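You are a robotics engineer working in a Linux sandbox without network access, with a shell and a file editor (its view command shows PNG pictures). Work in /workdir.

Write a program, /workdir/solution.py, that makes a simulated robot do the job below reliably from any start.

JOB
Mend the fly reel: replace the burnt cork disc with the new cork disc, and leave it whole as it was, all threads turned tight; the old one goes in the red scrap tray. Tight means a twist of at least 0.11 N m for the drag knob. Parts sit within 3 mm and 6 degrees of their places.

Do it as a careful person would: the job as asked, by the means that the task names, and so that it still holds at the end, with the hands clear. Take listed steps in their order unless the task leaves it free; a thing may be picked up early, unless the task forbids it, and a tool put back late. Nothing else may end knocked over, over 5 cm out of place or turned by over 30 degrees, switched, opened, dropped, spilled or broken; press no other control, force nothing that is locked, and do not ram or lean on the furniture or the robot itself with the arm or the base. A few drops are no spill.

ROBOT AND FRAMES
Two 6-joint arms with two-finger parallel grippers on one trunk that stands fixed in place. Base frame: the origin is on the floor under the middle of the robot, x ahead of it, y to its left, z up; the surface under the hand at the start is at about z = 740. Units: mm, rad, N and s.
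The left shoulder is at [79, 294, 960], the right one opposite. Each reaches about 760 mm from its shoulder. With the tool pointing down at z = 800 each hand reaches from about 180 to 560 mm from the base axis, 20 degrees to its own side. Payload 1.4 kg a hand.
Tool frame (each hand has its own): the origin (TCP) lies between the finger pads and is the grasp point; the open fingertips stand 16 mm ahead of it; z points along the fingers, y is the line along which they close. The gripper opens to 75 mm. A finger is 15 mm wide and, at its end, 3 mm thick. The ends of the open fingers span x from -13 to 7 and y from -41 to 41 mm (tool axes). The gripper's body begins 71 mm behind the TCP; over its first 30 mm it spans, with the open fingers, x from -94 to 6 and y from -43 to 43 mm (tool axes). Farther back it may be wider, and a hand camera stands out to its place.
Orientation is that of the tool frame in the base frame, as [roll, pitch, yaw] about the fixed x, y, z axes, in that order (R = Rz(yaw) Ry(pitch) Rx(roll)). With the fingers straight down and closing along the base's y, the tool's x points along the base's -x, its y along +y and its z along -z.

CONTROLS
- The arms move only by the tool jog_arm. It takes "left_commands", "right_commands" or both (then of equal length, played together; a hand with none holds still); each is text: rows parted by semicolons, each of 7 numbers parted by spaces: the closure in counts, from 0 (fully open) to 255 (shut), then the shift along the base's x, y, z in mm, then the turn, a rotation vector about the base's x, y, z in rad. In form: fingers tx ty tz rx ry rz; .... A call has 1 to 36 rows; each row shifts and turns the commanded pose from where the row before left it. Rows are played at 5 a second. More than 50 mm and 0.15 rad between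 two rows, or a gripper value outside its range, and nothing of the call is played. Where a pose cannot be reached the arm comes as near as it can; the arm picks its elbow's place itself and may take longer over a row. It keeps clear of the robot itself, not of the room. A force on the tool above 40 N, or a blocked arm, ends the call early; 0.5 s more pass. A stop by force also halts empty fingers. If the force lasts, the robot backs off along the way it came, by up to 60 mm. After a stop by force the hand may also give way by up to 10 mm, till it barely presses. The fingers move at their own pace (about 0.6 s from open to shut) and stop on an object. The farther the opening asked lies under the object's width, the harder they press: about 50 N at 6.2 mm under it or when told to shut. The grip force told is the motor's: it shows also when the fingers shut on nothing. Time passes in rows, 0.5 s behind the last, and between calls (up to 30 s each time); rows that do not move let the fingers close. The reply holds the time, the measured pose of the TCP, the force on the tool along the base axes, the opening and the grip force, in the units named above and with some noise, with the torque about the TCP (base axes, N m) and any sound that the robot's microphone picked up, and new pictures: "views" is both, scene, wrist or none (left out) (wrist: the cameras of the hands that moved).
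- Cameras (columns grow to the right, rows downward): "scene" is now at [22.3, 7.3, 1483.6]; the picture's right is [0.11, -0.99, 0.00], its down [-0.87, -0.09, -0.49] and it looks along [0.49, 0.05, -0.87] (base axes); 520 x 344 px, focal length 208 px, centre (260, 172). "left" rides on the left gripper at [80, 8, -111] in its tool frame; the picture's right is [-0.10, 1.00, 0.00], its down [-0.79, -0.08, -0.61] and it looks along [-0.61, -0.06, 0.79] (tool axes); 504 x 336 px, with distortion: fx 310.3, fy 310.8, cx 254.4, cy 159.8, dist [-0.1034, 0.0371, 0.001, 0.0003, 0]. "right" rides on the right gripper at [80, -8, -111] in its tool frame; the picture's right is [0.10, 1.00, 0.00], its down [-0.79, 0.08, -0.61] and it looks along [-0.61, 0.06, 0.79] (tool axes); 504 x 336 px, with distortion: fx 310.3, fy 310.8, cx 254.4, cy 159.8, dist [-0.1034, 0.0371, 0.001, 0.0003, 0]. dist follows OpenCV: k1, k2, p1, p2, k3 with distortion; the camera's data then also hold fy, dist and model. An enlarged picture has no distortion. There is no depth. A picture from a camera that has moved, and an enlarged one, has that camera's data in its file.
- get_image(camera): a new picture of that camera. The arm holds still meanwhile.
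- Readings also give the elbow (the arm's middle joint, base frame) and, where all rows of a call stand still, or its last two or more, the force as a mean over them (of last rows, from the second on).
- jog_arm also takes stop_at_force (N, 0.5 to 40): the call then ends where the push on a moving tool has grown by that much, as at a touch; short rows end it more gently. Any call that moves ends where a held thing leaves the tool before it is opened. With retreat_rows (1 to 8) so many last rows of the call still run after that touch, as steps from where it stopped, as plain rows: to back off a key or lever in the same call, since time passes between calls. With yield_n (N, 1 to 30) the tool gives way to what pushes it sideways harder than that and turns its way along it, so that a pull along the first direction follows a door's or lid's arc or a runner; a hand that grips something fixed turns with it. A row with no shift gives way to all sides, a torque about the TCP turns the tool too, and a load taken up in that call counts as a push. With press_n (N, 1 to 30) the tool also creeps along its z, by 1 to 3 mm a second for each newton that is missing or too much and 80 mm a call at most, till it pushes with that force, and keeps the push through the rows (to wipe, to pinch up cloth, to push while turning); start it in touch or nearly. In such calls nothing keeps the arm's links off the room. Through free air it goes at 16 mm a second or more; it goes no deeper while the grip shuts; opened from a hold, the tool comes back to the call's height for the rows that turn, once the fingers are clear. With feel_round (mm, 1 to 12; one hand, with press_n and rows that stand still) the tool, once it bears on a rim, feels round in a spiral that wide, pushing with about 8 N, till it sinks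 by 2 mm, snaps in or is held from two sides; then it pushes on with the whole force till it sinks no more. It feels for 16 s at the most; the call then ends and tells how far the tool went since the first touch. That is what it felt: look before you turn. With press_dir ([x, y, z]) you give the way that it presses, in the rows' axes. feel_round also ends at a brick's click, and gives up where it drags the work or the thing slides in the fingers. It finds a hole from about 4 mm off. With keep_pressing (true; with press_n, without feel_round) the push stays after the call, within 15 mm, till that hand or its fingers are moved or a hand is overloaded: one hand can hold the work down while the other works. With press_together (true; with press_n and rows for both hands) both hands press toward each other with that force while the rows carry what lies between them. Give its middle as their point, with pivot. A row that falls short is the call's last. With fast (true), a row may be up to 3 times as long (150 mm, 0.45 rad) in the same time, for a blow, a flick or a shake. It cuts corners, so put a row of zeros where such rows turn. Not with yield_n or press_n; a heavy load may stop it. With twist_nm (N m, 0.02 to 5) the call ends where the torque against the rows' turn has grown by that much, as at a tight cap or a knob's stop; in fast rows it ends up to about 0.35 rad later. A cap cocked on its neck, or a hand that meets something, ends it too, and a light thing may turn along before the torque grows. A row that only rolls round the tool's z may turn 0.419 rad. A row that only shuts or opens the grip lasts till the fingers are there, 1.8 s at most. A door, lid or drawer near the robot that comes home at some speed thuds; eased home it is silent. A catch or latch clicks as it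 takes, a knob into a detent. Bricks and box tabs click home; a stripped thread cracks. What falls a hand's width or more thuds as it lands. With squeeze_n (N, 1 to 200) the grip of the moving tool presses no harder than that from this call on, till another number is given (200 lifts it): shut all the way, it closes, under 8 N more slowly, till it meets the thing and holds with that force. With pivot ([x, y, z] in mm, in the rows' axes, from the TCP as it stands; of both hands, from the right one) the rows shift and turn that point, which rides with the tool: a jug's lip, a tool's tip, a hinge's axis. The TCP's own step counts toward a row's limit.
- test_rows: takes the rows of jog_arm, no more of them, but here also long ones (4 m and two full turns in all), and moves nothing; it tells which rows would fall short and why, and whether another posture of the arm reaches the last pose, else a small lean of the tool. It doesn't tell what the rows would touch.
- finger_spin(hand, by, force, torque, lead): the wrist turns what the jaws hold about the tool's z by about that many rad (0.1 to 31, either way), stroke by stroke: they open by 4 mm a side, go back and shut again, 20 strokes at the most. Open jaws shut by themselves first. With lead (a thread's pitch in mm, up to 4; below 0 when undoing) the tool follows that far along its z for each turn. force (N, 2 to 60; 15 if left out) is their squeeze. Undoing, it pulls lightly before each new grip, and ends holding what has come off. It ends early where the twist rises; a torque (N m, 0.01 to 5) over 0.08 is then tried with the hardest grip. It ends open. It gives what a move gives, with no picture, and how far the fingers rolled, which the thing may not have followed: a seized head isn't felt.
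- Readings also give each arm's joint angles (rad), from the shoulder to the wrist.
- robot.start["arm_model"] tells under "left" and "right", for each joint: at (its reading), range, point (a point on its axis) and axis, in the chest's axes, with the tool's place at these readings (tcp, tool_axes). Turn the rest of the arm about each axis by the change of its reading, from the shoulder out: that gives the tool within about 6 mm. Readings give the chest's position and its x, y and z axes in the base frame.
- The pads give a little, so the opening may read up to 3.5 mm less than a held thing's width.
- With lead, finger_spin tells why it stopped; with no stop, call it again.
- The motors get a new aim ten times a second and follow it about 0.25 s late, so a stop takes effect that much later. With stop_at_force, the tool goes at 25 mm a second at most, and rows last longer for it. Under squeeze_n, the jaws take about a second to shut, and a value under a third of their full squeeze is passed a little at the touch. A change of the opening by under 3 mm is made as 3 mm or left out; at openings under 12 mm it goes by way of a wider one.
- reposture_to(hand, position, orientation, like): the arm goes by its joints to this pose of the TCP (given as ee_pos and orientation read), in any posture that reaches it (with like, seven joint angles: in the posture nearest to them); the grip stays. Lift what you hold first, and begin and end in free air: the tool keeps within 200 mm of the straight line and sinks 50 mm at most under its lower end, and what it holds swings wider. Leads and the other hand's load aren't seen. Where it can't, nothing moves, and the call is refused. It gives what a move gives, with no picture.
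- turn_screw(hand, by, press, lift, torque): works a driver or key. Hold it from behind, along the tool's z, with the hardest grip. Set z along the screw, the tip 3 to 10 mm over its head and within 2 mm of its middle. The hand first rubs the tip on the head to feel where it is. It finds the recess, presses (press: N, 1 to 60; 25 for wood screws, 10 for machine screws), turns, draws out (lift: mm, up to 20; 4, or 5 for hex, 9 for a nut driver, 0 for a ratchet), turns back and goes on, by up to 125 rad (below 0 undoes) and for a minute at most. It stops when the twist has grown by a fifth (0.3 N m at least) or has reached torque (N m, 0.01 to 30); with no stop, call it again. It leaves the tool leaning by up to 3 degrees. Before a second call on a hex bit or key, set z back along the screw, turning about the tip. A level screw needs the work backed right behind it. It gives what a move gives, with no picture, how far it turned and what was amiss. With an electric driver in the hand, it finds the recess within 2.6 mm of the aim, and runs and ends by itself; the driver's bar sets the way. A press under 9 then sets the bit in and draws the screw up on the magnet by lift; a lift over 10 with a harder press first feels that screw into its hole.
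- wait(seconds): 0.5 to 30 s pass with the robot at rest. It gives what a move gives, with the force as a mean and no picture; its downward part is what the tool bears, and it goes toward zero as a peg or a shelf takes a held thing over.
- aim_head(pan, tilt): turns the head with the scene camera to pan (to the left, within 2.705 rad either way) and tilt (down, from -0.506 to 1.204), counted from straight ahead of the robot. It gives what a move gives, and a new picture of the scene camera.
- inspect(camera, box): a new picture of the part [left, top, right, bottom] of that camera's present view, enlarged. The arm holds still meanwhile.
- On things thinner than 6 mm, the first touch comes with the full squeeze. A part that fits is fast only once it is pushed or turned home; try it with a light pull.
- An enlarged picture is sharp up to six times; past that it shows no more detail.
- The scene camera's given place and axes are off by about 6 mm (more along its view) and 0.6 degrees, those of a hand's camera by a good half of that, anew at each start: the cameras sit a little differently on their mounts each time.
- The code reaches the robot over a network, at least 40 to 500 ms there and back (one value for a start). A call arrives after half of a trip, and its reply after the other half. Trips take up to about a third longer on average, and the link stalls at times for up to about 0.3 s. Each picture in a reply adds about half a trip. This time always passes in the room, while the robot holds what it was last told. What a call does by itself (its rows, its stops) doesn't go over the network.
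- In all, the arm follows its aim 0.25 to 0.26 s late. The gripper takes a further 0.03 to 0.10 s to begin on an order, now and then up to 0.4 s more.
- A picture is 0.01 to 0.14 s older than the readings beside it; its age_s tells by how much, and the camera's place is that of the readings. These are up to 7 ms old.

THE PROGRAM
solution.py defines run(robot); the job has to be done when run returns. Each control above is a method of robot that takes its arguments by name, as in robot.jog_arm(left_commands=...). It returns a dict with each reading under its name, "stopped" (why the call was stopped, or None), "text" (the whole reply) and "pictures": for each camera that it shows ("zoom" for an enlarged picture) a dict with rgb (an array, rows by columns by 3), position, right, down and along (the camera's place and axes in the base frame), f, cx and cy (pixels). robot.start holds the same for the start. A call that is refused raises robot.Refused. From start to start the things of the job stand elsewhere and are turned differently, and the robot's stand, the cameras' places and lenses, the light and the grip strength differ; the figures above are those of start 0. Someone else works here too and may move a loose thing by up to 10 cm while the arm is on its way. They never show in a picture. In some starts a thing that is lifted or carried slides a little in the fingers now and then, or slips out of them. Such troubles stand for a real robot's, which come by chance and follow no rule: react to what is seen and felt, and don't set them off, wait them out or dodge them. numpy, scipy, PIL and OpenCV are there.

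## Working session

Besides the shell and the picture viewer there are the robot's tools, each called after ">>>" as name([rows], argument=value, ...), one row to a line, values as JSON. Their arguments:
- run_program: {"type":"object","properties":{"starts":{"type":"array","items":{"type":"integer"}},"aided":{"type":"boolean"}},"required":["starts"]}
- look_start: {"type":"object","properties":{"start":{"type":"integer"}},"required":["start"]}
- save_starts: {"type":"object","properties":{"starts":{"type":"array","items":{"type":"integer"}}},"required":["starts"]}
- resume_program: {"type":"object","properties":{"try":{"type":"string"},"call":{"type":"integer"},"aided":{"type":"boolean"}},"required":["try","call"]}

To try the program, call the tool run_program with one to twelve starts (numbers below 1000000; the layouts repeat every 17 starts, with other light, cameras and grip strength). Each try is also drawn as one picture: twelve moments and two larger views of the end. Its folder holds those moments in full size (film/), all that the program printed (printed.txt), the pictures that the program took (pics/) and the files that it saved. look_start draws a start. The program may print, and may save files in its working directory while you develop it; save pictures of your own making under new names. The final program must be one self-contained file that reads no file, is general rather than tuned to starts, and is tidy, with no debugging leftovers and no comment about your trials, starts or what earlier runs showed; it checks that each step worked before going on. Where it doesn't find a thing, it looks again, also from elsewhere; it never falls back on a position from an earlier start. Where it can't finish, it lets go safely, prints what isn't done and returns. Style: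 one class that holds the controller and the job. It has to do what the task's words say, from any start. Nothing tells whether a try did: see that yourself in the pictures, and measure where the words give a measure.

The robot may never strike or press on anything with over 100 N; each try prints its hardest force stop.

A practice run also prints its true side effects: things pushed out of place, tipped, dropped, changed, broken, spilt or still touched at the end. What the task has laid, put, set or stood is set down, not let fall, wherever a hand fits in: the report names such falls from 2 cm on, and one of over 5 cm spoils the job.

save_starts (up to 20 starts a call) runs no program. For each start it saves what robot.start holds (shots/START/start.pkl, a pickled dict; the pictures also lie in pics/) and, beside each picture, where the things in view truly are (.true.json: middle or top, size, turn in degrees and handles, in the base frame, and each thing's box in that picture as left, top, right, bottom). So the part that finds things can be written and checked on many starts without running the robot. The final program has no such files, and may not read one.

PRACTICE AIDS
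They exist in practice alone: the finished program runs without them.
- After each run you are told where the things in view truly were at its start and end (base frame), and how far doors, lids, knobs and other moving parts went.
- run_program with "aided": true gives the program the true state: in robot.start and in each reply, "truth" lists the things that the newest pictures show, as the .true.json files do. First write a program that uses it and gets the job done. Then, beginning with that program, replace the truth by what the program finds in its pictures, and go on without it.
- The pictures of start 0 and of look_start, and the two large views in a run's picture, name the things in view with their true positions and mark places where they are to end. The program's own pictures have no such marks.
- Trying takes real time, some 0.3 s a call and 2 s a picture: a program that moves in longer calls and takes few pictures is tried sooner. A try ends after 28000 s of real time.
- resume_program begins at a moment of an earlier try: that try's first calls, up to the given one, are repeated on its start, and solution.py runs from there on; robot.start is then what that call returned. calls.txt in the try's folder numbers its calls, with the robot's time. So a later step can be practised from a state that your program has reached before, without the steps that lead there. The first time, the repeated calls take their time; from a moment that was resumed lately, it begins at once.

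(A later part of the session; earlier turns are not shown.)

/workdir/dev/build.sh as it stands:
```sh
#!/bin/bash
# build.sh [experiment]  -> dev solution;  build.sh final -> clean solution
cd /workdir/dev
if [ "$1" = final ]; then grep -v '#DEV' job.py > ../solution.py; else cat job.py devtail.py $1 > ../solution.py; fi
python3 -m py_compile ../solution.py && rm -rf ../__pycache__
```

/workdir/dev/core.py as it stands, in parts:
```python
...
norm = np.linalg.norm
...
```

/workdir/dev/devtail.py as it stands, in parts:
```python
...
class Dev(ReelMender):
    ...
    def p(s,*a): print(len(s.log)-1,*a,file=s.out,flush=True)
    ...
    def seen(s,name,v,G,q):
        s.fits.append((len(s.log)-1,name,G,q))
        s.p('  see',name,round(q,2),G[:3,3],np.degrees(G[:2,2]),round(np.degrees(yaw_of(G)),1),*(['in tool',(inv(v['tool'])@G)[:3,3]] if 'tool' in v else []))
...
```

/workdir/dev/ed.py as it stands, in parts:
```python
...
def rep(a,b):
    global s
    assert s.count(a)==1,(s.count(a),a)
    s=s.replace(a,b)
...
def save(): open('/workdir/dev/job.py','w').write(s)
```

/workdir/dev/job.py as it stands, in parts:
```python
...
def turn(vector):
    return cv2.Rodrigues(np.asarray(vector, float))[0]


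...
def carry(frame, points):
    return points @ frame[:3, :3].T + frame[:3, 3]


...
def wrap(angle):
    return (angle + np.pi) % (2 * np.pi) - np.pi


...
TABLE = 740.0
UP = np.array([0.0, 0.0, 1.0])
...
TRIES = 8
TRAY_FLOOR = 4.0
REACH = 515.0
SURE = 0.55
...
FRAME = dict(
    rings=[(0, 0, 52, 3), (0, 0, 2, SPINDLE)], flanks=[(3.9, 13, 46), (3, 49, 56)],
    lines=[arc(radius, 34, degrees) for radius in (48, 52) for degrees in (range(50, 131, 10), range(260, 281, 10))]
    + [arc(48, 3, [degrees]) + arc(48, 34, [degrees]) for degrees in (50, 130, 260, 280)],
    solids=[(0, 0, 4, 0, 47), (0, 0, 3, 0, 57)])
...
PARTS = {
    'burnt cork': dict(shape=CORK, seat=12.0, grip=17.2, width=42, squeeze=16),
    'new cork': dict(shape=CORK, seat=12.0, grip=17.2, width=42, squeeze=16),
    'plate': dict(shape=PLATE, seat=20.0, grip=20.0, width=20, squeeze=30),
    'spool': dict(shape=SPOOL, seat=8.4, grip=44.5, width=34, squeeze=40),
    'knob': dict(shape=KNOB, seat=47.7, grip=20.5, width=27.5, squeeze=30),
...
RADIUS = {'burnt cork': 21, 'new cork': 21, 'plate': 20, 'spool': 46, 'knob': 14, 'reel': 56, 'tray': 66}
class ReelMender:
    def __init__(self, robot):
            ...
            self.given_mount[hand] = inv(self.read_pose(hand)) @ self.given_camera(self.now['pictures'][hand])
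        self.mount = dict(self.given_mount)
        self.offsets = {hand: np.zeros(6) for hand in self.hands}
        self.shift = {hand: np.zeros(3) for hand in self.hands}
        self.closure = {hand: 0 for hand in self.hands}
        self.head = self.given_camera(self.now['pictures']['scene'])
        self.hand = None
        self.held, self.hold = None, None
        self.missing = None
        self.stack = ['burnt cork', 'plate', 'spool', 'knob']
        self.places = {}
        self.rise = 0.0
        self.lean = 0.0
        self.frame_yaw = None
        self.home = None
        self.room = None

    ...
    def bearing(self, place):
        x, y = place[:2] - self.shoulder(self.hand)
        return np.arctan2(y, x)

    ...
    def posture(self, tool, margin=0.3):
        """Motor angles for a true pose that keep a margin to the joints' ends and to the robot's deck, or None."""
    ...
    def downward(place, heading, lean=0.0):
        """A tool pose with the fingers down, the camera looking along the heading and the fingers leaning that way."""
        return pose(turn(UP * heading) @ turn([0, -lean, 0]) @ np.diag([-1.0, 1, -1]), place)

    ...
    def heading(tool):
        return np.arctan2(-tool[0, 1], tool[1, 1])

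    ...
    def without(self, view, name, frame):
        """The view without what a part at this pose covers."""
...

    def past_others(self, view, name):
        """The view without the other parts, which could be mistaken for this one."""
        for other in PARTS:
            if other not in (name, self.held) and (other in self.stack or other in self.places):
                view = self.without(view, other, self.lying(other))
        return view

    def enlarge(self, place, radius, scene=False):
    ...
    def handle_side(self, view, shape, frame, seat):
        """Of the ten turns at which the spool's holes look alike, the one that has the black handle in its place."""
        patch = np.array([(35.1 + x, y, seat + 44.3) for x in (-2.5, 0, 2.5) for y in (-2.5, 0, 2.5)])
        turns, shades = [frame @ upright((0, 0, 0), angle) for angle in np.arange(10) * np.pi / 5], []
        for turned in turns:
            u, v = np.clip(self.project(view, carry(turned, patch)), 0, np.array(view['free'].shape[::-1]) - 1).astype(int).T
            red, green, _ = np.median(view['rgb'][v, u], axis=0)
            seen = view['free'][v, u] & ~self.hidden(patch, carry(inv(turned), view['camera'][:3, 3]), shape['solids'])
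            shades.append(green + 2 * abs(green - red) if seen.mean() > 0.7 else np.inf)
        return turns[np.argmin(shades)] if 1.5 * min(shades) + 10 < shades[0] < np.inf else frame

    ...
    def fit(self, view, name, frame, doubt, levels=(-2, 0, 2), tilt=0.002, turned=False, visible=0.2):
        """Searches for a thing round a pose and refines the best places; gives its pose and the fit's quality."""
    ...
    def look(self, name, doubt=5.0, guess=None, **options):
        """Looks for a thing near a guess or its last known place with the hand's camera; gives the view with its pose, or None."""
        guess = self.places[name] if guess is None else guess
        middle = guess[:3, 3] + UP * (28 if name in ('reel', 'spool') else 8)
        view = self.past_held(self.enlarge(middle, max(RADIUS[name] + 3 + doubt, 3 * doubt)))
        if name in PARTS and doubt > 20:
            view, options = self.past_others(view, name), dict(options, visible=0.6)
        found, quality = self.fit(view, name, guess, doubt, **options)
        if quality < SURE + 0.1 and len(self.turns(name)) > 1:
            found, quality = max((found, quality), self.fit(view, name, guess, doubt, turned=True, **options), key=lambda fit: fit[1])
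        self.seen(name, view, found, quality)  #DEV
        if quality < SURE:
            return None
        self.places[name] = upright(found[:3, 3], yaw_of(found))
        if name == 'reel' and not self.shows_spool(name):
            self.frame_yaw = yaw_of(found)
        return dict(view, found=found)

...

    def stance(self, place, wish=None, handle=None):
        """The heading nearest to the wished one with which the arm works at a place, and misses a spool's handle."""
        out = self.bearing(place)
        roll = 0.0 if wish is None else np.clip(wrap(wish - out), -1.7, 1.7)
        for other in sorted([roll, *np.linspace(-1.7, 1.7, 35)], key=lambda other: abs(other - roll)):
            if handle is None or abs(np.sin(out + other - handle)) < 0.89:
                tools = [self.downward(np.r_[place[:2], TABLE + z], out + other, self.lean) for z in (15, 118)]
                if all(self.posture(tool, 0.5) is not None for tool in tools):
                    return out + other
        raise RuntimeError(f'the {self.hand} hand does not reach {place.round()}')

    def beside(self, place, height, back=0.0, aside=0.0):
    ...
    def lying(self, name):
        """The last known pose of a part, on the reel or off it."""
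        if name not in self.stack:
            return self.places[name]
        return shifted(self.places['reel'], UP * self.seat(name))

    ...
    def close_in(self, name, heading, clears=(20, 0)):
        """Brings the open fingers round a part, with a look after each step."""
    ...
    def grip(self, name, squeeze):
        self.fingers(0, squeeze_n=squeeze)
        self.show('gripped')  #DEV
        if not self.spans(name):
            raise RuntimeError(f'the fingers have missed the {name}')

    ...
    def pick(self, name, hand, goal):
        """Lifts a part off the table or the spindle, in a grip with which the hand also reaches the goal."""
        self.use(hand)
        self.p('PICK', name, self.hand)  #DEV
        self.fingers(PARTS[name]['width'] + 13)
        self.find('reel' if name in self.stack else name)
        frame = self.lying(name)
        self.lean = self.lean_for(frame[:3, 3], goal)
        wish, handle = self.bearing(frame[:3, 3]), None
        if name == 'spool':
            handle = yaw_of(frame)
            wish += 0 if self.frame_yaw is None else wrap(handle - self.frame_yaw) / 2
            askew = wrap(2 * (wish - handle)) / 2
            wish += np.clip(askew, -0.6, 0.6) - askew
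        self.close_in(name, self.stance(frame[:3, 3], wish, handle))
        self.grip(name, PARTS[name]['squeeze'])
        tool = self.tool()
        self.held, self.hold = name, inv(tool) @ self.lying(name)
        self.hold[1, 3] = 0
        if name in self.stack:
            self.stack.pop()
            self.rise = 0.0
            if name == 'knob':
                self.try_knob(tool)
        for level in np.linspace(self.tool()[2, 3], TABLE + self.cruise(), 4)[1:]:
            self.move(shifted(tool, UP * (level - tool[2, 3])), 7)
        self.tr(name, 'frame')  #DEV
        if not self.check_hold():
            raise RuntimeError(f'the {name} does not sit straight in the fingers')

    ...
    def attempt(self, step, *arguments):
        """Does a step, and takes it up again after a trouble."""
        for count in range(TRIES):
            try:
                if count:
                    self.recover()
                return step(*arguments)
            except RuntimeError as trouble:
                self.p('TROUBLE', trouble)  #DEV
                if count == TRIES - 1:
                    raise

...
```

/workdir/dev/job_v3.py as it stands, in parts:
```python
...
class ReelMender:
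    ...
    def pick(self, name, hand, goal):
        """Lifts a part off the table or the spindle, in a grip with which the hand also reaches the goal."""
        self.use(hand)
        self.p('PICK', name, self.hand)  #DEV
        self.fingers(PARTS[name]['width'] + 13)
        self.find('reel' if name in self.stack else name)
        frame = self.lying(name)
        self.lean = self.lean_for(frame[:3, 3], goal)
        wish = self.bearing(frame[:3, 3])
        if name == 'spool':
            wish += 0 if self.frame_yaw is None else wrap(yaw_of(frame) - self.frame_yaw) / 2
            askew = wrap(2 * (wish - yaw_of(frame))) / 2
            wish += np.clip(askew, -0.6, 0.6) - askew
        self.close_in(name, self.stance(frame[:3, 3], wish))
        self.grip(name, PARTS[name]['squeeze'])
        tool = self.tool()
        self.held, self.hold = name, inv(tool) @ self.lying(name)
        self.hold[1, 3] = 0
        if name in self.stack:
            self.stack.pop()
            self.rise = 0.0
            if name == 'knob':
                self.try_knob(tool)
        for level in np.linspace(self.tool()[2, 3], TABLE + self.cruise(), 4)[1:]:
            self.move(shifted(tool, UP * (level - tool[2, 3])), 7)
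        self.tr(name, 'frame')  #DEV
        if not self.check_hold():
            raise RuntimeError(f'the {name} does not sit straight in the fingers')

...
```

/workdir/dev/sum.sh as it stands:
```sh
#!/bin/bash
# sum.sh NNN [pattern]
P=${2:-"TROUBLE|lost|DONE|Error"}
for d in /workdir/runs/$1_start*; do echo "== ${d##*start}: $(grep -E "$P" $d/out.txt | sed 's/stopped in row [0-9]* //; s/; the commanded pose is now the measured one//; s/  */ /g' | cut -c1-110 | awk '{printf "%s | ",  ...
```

View /workdir/runs/028_start206/film.png

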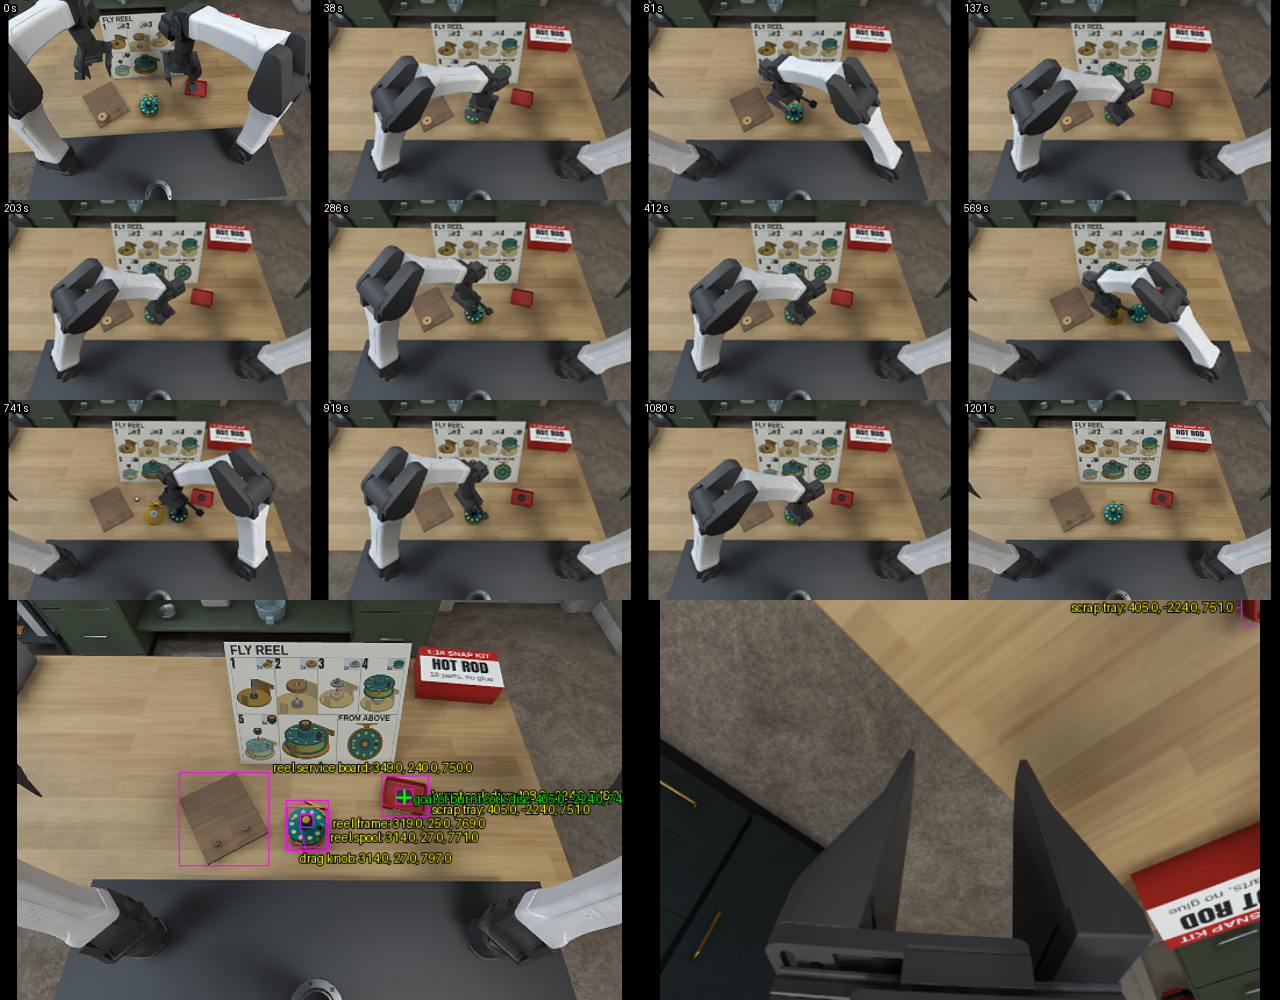

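```bash
cd /workdir; cat dev/ed.py; cat dev/e17.py; cat dev/v.py; ls dev
```

```text
s=open('/workdir/dev/job.py').read()
def rep(a,b):
    global s
    assert s.count(a)==1,(s.count(a),a)
    s=s.replace(a,b)
def section(start,end,new):
    global s
    assert s.count(start)==1,(s.count(start),start)
    i=s.index(start); j=s.index(end,i+1); s=s[:i]+new+s[j:]
def save(): open('/workdir/dev/job.py','w').write(s)
KEY={'knob':'drag knob','spool':'reel spool','plate':'ratchet plate','burnt cork':'burnt cork disc','new cork':'new cork disc'}
class Chaos(Dev):
    """one forced drop per listed part in the lateral carry near the reel"""
    def play(s,rows,**o):
        if s.held in s.at and s.missing is None:
            p=(s.tool()@s.hold)[:3,3]; P=p+np.cumsum([r[:3] for r in rows],0); R=s.places['reel'][:3,3]
            r0=norm((p-R)[:2]); r=norm((P-R)[:,:2],axis=1); k=np.where(((r-s.at[s.held])*(r0-s.at[s.held])<0)&(P[:,2]>TABLE+60))[0]
            if len(k):
                want=s.at.pop(s.held); Dev.play(s,rows[:k[0]+1]); c=int(255*(1-(s.gap()+5)/75.2))
                s.call('jog_arm',**{s.hand+'_commands':f'{c} 0 0 0 0 0 0;{c} 0 0 0 0 0 0;255 0 0 0 0 0 0;255 0 0 0 0 0 0;255 0 0 0 0 0 0;255 0 0 0 0 0 0;255 0 0 0 0 0 0'})
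                s.call('get_image',camera='scene'); s.call('get_image',camera=s.hand); t=s.truth[KEY[s.held]]
                s.p('DROP',s.held,'r',round(r[k[0]]),'z',t['centre'][2],'tilt',t['tilt']); rows=[np.zeros(6)]*2
        Dev.play(s,rows,**o)
    def tighten(s): pass
def run(robot):
    d=Chaos(robot); rng=np.random.default_rng(int(d.now['pictures']['scene']['rgb'].sum()))
    d.at={'spool':rng.uniform(5,90),'burnt cork':rng.uniform(5,60),'new cork':rng.uniform(10,70)}
    if rng.random()<0.4: d.at['plate']=rng.uniform(5,60)
    try: experiment(d)
    except Exception as e: traceback.print_exc(file=d.out); print(repr(e)[:90])
    finally: d.save(); d.out.flush()
"""v.py run:idx,idx ... -> /tmp/a.png with masks and the fitted shape"""
from replay import *
ims=[]; sc=float(os.environ.get('S',.9))
for a in sys.argv[1:]:
    r,ns=a.split(':'); c=open_run(r.replace('_','_start'))
    for n in map(int,ns.split(',')):
        v=get(c,n); fs=[f for f in c.fits if f[0]==n]
        if 'tool' in v and not (fs and fs[0][1].startswith('held')): v=c.past_held(v)
        if not os.environ.get('RAW'): v['rgb']=np.where(v['free'][...,None]>0,v['rgb'],v['rgb']*.75+[0,0,50]).astype(np.uint8)
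        im=None
        if fs and not os.environ.get('RAW'):
            nm=fs[0][1].replace('held ','').replace('scene ','')
            if nm!='tray': im=draw(v,{**c.shape(nm),'n':24},fs[0][2],sc)
        if im is None: im=cv2.resize(v['rgb'],None,fx=sc,fy=sc,interpolation=cv2.INTER_AREA)
        cv2.putText(im,f'{r}:{n} '+(f'{fs[0][1]} {fs[0][3]:.2f}' if fs else ''),(40,14),0,.5,(255,255,255)); ims.append(im)
sheet(ims,cols=int(os.environ.get('C',3)))
ba.py
base.py
build.sh
cal.py
cal2.py
core.py
devkit.py
devtail.py
e1.py
e10.py
e11.py
e12.py
e13.py
e14.py
e15.py
e16.py
e17.py
e2.py
e3.py
e4.py
e5.py
e6.py
e7.py
e8.py
e9.py
ed.py
f2.py
f3.py
f4.py
fing.py
fing2.py
fit0.py
fit1.py
fp.py
fp2.py
fric.py
job.py
job_v0.py
job_v1.py
job_v2.py
job_v3.py
job_v4.py
job_v5.py
q.py
replay.py
s1.py
s2.py
s3.py
s4.py
sum.sh
t1.py
t2.py
t3.py
tool.py
tt.py
v.py
```

```bash
cd /workdir && for d in runs/026_start*; do echo "== ${d##*start}"; grep -E "TIGHT" $d/out.txt | tail -n 3 | tr '\n' '|'; echo; grep -E "truth" $d/out.txt | tail -n 1 | cut -c1-260; done 2>&1 | head -60
```

```text
== 100
607    TIGHT 0.7 0.17 0.0|617    TIGHT 2.1 0.25 0.0|628    TIGHT 9.6 0.31 0.0|
628    truth [('reel frame', [345.0, -109.0, 769.0], -108.0, 0), ('reel spool', [339.0, -107.0, 771.0], -107.0, 0), ('drag knob', [339.0, -108.0, 797.0], -127.0, 0)]
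== 101
691    TIGHT 0.8 0.22 0.0|699    TIGHT 1.0 0.19 0.0|713    TIGHT 10.6 0.29 0.0|
713    truth [('reel frame', [480.0, 86.0, 769.0], -98.0, 0), ('reel spool', [474.0, 86.0, 771.0], -99.0, 0), ('drag knob', [474.0, 87.0, 797.0], -131.0, 0)]
== 102
637    TIGHT 1.4 0.17 0.0|649    TIGHT 1.3 0.18 0.0|665    TIGHT 8.4 0.29 0.0|
665    truth [('reel frame', [380.0, -1.0, 769.0], -123.0, 0), ('reel spool', [374.0, 2.0, 771.0], -122.0, 0), ('drag knob', [374.0, 2.0, 797.0], -153.0, 0)]
== 103
611    TIGHT 0.9 0.14 0.0|621    TIGHT 2.1 0.2 0.0|632    TIGHT 7.8 0.21 0.0|
632    truth [('reel frame', [330.0, 182.0, 769.0], -139.0, 0), ('reel spool', [326.0, 187.0, 771.0], -140.0, 0), ('drag knob', [326.0, 187.0, 797.0], 164.0, 0)]
== 104
611    TIGHT 2.3 0.24 0.0|622    TIGHT 3.2 0.3 0.0|632    TIGHT 3.3 0.28 0.0|
632    truth [('reel frame', [316.0, 24.0, 769.0], -111.0, 0), ('reel spool', [311.0, 26.0, 771.0], -111.0, 0), ('drag knob', [311.0, 26.0, 797.0], -164.0, 0)]
== 93
684    TIGHT 1.2 0.16 0.0|692    TIGHT 2.6 0.26 0.0|704    TIGHT 10.1 0.3 0.0|
704    truth [('reel frame', [439.0, 91.0, 769.0], -141.0, 0), ('reel spool', [435.0, 96.0, 771.0], -142.0, 0), ('drag knob', [435.0, 96.0, 797.0], -172.0, 0)]
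== 94
586    TIGHT 0.9 0.14 0.0|594    TIGHT 2.0 0.27 0.0|602    TIGHT 8.8 0.28 0.0|
602    truth [('reel frame', [319.0, 13.0, 769.0], -86.0, 0), ('reel spool', [313.0, 12.0, 771.0], -88.0, 0), ('drag knob', [313.0, 12.0, 797.0], -131.0, 0)]
== 95
770    TIGHT 1.6 0.25 0.0|781    TIGHT 1.4 0.2 0.0|794    TIGHT 11.0 0.3 0.0|
794    truth [('reel frame', [455.0, -58.0, 769.0], -122.0, 0), ('reel spool', [450.0, -55.0, 771.0], -123.0, 0), ('drag knob', [450.0, -55.0, 797.0], -158.0, 0)]
== 96
597    TIGHT 1.1 0.16 0.0|606    TIGHT 1.7 0.2 0.0|614    TIGHT 6.8 0.26 0.0|
614    truth [('reel frame', [337.0, -15.0, 769.0], -125.0, 0), ('reel spool', [332.0, -12.0, 771.0], -126.0, 0), ('drag knob', [332.0, -12.0, 797.0], -144.0, 0)]
== 97
599    TIGHT 1.4 0.17 0.0|607    TIGHT 1.3 0.16 0.0|620    TIGHT 14.9 0.31 0.0|
620    truth [('reel frame', [376.0, -69.0, 769.0], -115.0, 0), ('reel spool', [371.0, -66.0, 771.0], -115.0, 0), ('drag knob', [371.0, -66.0, 797.0], -130.0, 0)]
== 98
616    TIGHT 1.3 0.17 0.0|627    TIGHT 3.1 0.3 0.0|635    TIGHT 1.5 0.26 0.0|
635    truth [('reel frame', [414.0, -64.0, 769.0], -106.0, 0), ('reel spool', [409.0, -63.0, 771.0], -106.0, 0), ('drag knob', [409.0, -63.0, 797.0], -141.0, 0)]
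== 99
592    TIGHT 1.0 0.16 0.0|602    TIGHT 3.2 0.3 0.0|614    TIGHT 9.1 0.31 0.0|
614    truth [('reel frame', [348.0, -84.0, 769.0], -57.0, 0), ('reel spool', [343.0, -87.0, 771.0], -58.0, 0), ('drag knob', [342.0, -87.0, 797.0], -77.0, 0)]
```

```bash
cd /workdir && for d in runs/026_start*; do echo "== ${d##*start}: $(grep -E "turned" $d/out.txt | sed -E 's/.*F \[([^]]*)\] T \[([^]]*)\].*/\1, \2/' | awk -F', ' '{printf "%s ", $6}')"; done | cut -c1-260; for d in runs/026_start103 runs/026_start104; do grep -E "turned|TIGHT" $d/out.txt | tail -n 14 | cut -c1-170; done
```

```text
== 100: -0.04 -0.03 -0.06 -0.04 -0.04 -0.06 -0.06 -0.05 -0.05 -0.03 -0.08 -0.05 -0.03 -0.01 0.0 0.03 0.02 0.03 0.04 0.0 0.06 -0.03 0.05 0.06 0.06 0.07 0.17 0.25 0.31 
== 101: 0.0 -0.03 -0.04 -0.05 0.01 0.01 -0.07 0.01 -0.08 -0.04 -0.02 -0.09 -0.02 0.01 0.03 0.01 0.04 0.01 0.04 0.05 0.04 0.02 0.06 0.08 0.06 0.06 0.13 0.22 0.19 0.29 
== 102: -0.01 -0.01 -0.04 -0.01 0.01 0.01 0.03 0.0 -0.03 -0.01 0.0 0.02 0.01 0.02 0.04 0.0 0.0 -0.03 0.04 -0.03 0.0 0.03 0.01 0.03 0.05 0.1 0.17 0.18 0.29 
== 103: -0.03 -0.05 0.0 -0.02 -0.03 -0.03 -0.06 0.01 -0.02 -0.02 -0.03 0.0 -0.01 0.01 0.02 -0.06 0.02 0.04 0.03 0.02 0.04 -0.01 0.0 0.02 0.06 0.07 0.14 0.2 0.21 
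== 104: -0.03 -0.05 -0.05 -0.05 -0.05 0.01 -0.04 0.01 -0.04 -0.01 -0.03 -0.05 -0.03 0.03 -0.02 0.01 0.05 -0.02 0.04 0.02 0.02 0.05 0.0 0.04 0.08 0.11 0.11 0.24 0.3 0.28 
== 93: 0.01 -0.02 -0.03 -0.03 0.0 -0.05 -0.05 -0.03 -0.05 -0.02 -0.03 -0.04 0.0 0.04 0.03 0.04 0.01 0.0 0.05 -0.01 0.01 -0.04 0.01 0.06 0.05 0.09 0.16 0.26 0.3 
== 94: -0.01 -0.03 -0.07 -0.04 -0.01 -0.05 -0.03 -0.02 -0.03 -0.01 -0.06 -0.02 -0.03 0.03 0.04 0.05 0.04 0.07 0.06 0.04 -0.01 0.03 0.01 0.1 0.01 0.12 0.14 0.27 0.28 
== 95: -0.02 -0.01 0.01 0.0 -0.01 -0.04 0.0 -0.02 0.01 -0.02 0.0 -0.02 -0.04 0.05 0.0 0.04 0.03 0.0 0.01 0.01 0.02 -0.02 0.04 0.09 0.08 0.11 0.11 0.25 0.2 0.3 
== 96: 0.02 0.01 -0.03 -0.04 -0.05 0.0 0.01 -0.04 -0.03 -0.02 0.0 -0.01 -0.02 -0.01 0.01 0.03 0.04 0.06 0.02 0.01 0.0 0.0 0.06 0.02 0.07 0.09 0.16 0.2 0.26 
== 97: -0.01 -0.03 -0.03 -0.01 -0.05 -0.05 -0.02 -0.03 -0.05 -0.04 -0.05 -0.01 -0.04 0.03 0.0 0.05 0.02 0.03 0.03 0.04 0.04 0.03 0.03 0.0 0.07 0.07 0.14 0.17 0.16 0.31 
== 98: 0.0 -0.02 -0.01 -0.06 -0.03 -0.03 -0.02 -0.05 -0.02 -0.05 -0.04 -0.01 -0.03 -0.01 0.02 0.0 0.04 0.03 0.04 -0.02 0.01 0.04 -0.01 0.04 0.06 0.1 0.17 0.3 0.26 
== 99: 0.01 -0.08 -0.01 -0.03 -0.01 -0.05 -0.07 -0.06 -0.08 -0.05 -0.07 -0.01 -0.07 0.05 0.05 0.04 0.05 0.02 0.03 0.0 0.03 0.05 -0.01 0.03 0.06 0.12 0.16 0.3 0.31 
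552 turned t 1113.2 [332.2  178.21 810.42] [  -0.27   -0.66 -121.18] F [0.1, -0.3, 12.1] T [0.03, -0.08, 0.04] gap 26.2 55.9
562 turned t 1139.0 [331.19 177.38 808.45] [   0.15   -0.69 -120.88] F [-0.2, 0.2, 13.8] T [-0.13, -0.04, -0.01] gap 26.7 55.7
572 turned t 1163.5 [331.19 178.1  807.63] [  -0.09   -0.79 -120.78] F [0.6, -0.3, 13.4] T [-0.18, -0.03, 0.0] gap 26.2 56.4
581 turned t 1187.5 [331.08 178.67 807.79] [  -0.06   -0.16 -120.99] F [0.8, -0.6, 11.7] T [0.13, 0.09, 0.02] gap 26.7 55.7
589 turned t 1203.3 [331.9  178.94 807.08] [ -0.31  -0.34 -22.88] F [2.1, -1.6, 19.1] T [0.12, 0.15, 0.06] gap 26.7 55.9
595    TIGHT 0.2 0.06 0.0
597 turned t 1214.4 [332.34 178.83 808.37] [ -0.1   -0.08 -30.97] F [1.1, -1.6, 20.0] T [0.19, 0.07, 0.07] gap 26.7 56.1
603    TIGHT 0.9 0.07 0.0
605 turned t 1226.1 [331.96 178.01 807.28] [ -0.06  -0.26 -30.79] F [0.8, 0.7, 18.8] T [0.01, -0.1, 0.14] gap 26.2 55.9
611    TIGHT 0.9 0.14 0.0
613 turned t 1237.7 [331.66 179.54 807.46] [ -0.08  -0.29 -29.88] F [1.5, -0.1, 19.3] T [0.11, 0.02, 0.2] gap 26.7 56.2
621    TIGHT 2.1 0.2 0.0
623 turned t 1251.2 [333.44 181.09 806.41] [ -0.33   0.31 -29.59] F [-1.6, 0.7, 17.7] T [0.07, -0.15, 0.21] gap 26.0 56.2
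632    TIGHT 7.8 0.21 0.0
557 turned t 1237.3 [300.37  17.92 806.41] [  -0.86   -0.3  -145.89] F [-0.8, 0.8, 12.1] T [-0.3, -0.32, 0.0] gap 26.4 52.8
566 turned t 1262.8 [300.08  17.64 806.7 ] [  -0.68   -0.26 -146.41] F [0.9, 0.3, 13.2] T [-0.01, 0.03, 0.04] gap 26.6 53.1
576 turned t 1283.0 [300.99  16.64 806.06] [ -0.73   0.62 -48.33] F [0.0, -0.8, 19.2] T [0.07, -0.09, 0.08] gap 26.8 53.1
582    TIGHT 0.4 0.08 0.0
584 turned t 1295.7 [300.12  17.07 805.55] [ -0.51   0.05 -56.52] F [-0.8, 1.2, 18.3] T [0.0, -0.2, 0.11] gap 26.6 52.8
590    TIGHT 0.6 0.11 0.0
592 turned t 1308.7 [300.23  16.04 806.46] [ -0.69  -0.11 -56.12] F [-0.7, 0.8, 17.2] T [0.01, -0.12, 0.11] gap 26.2 53.3
598    TIGHT 0.9 0.11 0.0
600 turned t 1321.8 [300.55  16.61 807.75] [ -0.63  -0.22 -55.32] F [0.7, -1.3, 18.9] T [0.18, 0.01, 0.24] gap 26.6 53.2
611    TIGHT 2.3 0.24 0.0
613 turned t 1341.8 [301.24  17.7  805.38] [ -0.68   0.12 -55.32] F [0.8, -1.7, 18.6] T [0.05, -0.1, 0.3] gap 26.2 53.1
622    TIGHT 3.2 0.3 0.0
624 turned t 1359.6 [300.03  17.73 805.16] [ -0.5    0.17 -55.6 ] F [0.9, -0.6, 18.6] T [0.1, -0.08, 0.28] gap 26.2 52.6
632    TIGHT 3.3 0.28 0.0
```

```bash
cd /workdir && cat > /tmp/p1.py <<'EOF'
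from ed import *
import ed
ed.rep('''    def stance(self, place, wish=None, handle=None):
        """The heading nearest to the wished one with which the arm works at a place, and misses a spool's handle."""
        out = self.bearing(place)
        roll = 0.0 if wish is None else np.clip(wrap(wish - out), -1.7, 1.7)
        for other in sorted([roll, *np.linspace(-1.7, 1.7, 35)], key=lambda other: abs(other - roll)):
            if handle is None or abs(np.sin(out + other - handle)) < 0.89:
                tools = [self.downward(np.r_[place[:2], TABLE + z], out + other, self.lean) for z in (15, 118)]
                if all(self.posture(tool, 0.5) is not None for tool in tools):
                    return out + other
        raise RuntimeError(f'the {self.hand} hand does not reach {place.round()}')
''','''    def finger_places(self, name, heading):
        """Where the open fingers stand on both sides of a part."""
        return self.lying(name)[:3, 3] + np.outer([-1, 1], turn(UP * heading)[:, 1]) * (PARTS[name]['width'] / 2 + 10)

    def crowding(self, name, heading):
        """How much room the open fingers lack at a part, if they come with this heading."""
        posts = [(carry(self.lying(name), HANDLE), 5)] if name == 'spool' else []
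        if name not in self.stack:
            reel = self.places['reel']
            rims = [*carry(reel, np.vstack(FRAME['lines'])), *carry(self.places['tray'], TRAY_RIM), *self.snags]
            posts += [(point, 1) for point in rims] + [(reel[:3, 3], 15)]
            posts += [(self.lying(other)[:3, 3], RADIUS[other]) for other in self.others(name)]
        fingers = self.finger_places(name, heading)
        return max([0] + [11 + radius - norm((fingers - middle)[:, :2], axis=1).min() for middle, radius in posts])

    def stance(self, place, wish=None, part=None):
        """The heading nearest to the wished one with which the arm works at a place, and has room to take a part."""
        out = self.bearing(place)
        best = 0.0 if wish is None else np.clip(wrap(wish - out), -1.7, 1.7)
        costs = {roll: abs(roll - best) + (0.4 * self.crowding(part, out + roll) if part else 0)
                 for roll in (best, *np.linspace(-1.7, 1.7, 35))}
        for roll in sorted(costs, key=costs.get):
            tools = [self.downward(np.r_[place[:2], TABLE + z], out + roll, self.lean) for z in (15, 118)]
            if all(self.posture(tool, 0.5) is not None for tool in tools):
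                return out + roll
        raise RuntimeError(f'the {self.hand} hand does not reach {place.round()}')
''')
ed.rep('''        wish, handle = self.bearing(frame[:3, 3]), None
''','''        wish = self.bearing(frame[:3, 3])
''')
ed.rep('''        self.close_in(name, self.stance(frame[:3, 3], wish, handle))
        self.grip(name, PARTS[name]['squeeze'])
''','''        heading = self.stance(frame[:3, 3], wish, name)
        self.p('   heading', np.degrees([wish, heading]), round(self.crowding(name, heading), 1))  #DEV
        try:
            self.close_in(name, heading)
            self.grip(name, PARTS[name]['squeeze'])
        except RuntimeError:
            self.snags.extend(self.finger_places(name, heading))
            raise
        self.snags.clear()
''')
ed.rep('''        self.missing = None
        self.stack = [''','''        self.missing = None
        self.snags = []
        self.stack = [''')
ed.rep('''    def past_others(self, view, name):
        """The view without the other parts, which could be mistaken for this one."""
        for other in PARTS:
            if other not in (name, self.held) and (other in self.stack or other in self.places):
                view = self.without(view, other, self.lying(other))
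        return view
''','''    def others(self, name):
        """The other parts that lie at known places."""
        return [other for other in PARTS if other not in (name, self.held) and other in (*self.stack, *self.places)]

    def past_others(self, view, name):
        """The view without the other parts, which could be mistaken for this one."""
        for other in self.others(name):
            view = self.without(view, other, self.lying(other))
        return view
''')
ed.rep('''        self.seen(name, view, found, quality)  #DEV
        if quality < SURE:
            return None
''','''        if quality < SURE and name in PARTS and doubt < 20:
            found, quality = self.fit(view, name, guess, doubt, tilt=0.15)
        self.seen(name, view, found, quality)  #DEV
        if quality < SURE:
            return None
''')
ed.rep('''TRAY_FLOOR = 4.0
''','''HANDLE = np.array([35.1, 0, 44.3])
TRAY_FLOOR = 4.0
TRAY_RIM = np.array([(x, y, 22) for x in range(-55, 56, 10) for y in range(-45, 46, 10) if abs(x) == 55 or abs(y) == 45])
''')
ed.rep('''        patch = np.array([(35.1 + x, y, seat + 44.3) for x in (-2.5, 0, 2.5) for y in (-2.5, 0, 2.5)])
''','''        patch = HANDLE + [(x, y, seat) for x in (-2.5, 0, 2.5) for y in (-2.5, 0, 2.5)]
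''')
ed.rep('''            except RuntimeError as trouble:
                self.p('TROUBLE', trouble)  #DEV
''','''            except TROUBLES as trouble:  #DEV
                self.p('TROUBLE', repr(trouble))  #DEV
''')
ed.save()
EOF
cd dev && PYTHONPATH=.:$PYTHONPATH python3 /tmp/p1.py && grep -n "TROUBLE" -B6 -A4 job.py | head -40
```

```text
1260-        """Does a step, and takes it up again after a trouble."""
1261-        for count in range(TRIES):
1262-            try:
1263-                if count:
1264-                    self.recover()
1265-                return step(*arguments)
1266:            except TROUBLES as trouble:  #DEV
1267:                self.p('TROUBLE', repr(trouble))  #DEV
1268-                if count == TRIES - 1:
1269-                    raise
1270-
1271-    def withdraw(self):
```

```bash
cd /workdir && cat > /tmp/p2.py <<'EOF'
import ed
ed.rep('''            except TROUBLES as trouble:  #DEV
                self.p('TROUBLE', repr(trouble))  #DEV
                if count == TRIES - 1:
                    raise
''','''            except TROUBLES as trouble:
                self.p('TROUBLE', repr(trouble))  #DEV
                if count == TRIES - 1:
                    raise
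                print(f'Trying again because {trouble}.')
''')
ed.rep('''        except RuntimeError as trouble:
            print(f'Stopped because''','''        except TROUBLES as trouble:
            print(f'Stopped because''')
ed.rep('''        except RuntimeError as trouble:
            print(f'The hand is not clear''','''        except TROUBLES as trouble:
            print(f'The hand is not clear''')
ed.rep('''TRIES = 8
''','''TRIES = 8
TROUBLES = (RuntimeError, ValueError, cv2.error)
''')
ed.save()
EOF
cd dev && PYTHONPATH=.:$PYTHONPATH python3 /tmp/p2.py && cat >> devtail.py <<'EOF'
_print=print
def print(*a,**k):
    if 'file' in k or not str(a[0]).startswith('Trying'): _print(*a,**k)
EOF
cd .. && dev/build.sh e17.py && ls runs | grep 027 | tr '\n' ' '; dev/sum.sh 027 "DROP|DONE" | cut -c1-260
```

```text
027_start105 027_start106 027_start107 027_start108 027_start109 027_start110 027_start111 027_start112 == 105: 250 DROP spool r 53 z 781.0 tilt 29 | 334 DROP burnt cork r 35 z 748.0 tilt 0 | 
== 106: 246 DROP spool r 86 z 764.0 tilt 3 | 268 DROP plate r 27 z 758.0 tilt 27 | 354 DROP burnt cork r 17 z 762.0 tilt 134 | 
== 107: 266 DROP spool r 52 z 779.0 tilt 24 | 327 DROP plate r 41 z 750.0 tilt 0 | 361 DROP burnt cork r 45 z 748.0 tilt 0 | 451 DROP new cork r 14 z 756.0 tilt 0 | 582 DONE | 
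== 108: 271 DROP spool r 83 z 765.0 tilt 3 | 321 DROP burnt cork r 50 z 765.0 tilt 109 | 607 DROP new cork r 33 z 748.0 tilt 0 | 815 DONE | 
== 109: 261 DROP spool r 15 z 787.0 tilt 30 | 351 DROP burnt cork r 45 z 748.0 tilt 0 | 441 DROP new cork r 27 z 748.0 tilt 169 | 
== 110: 248 DROP spool r 92 z 764.0 tilt 3 | 270 DROP plate r 29 z 758.0 tilt 28 | 292 DROP burnt cork r 31 z 753.0 tilt 167 | 
== 111: 229 DROP spool r 52 z 782.0 tilt 29 | 286 DROP plate r 61 z 748.0 tilt 7 | 308 DROP burnt cork r 52 z 748.0 tilt 0 | 362 DROP new cork r 36 z 747.0 tilt 8 | 
== 112: 252 DROP spool r 51 z 777.0 tilt 21 | 338 DROP burnt cork r 54 z 748.0 tilt 10 | 471 DROP new cork r 21 z 764.0 tilt 113 | 
```

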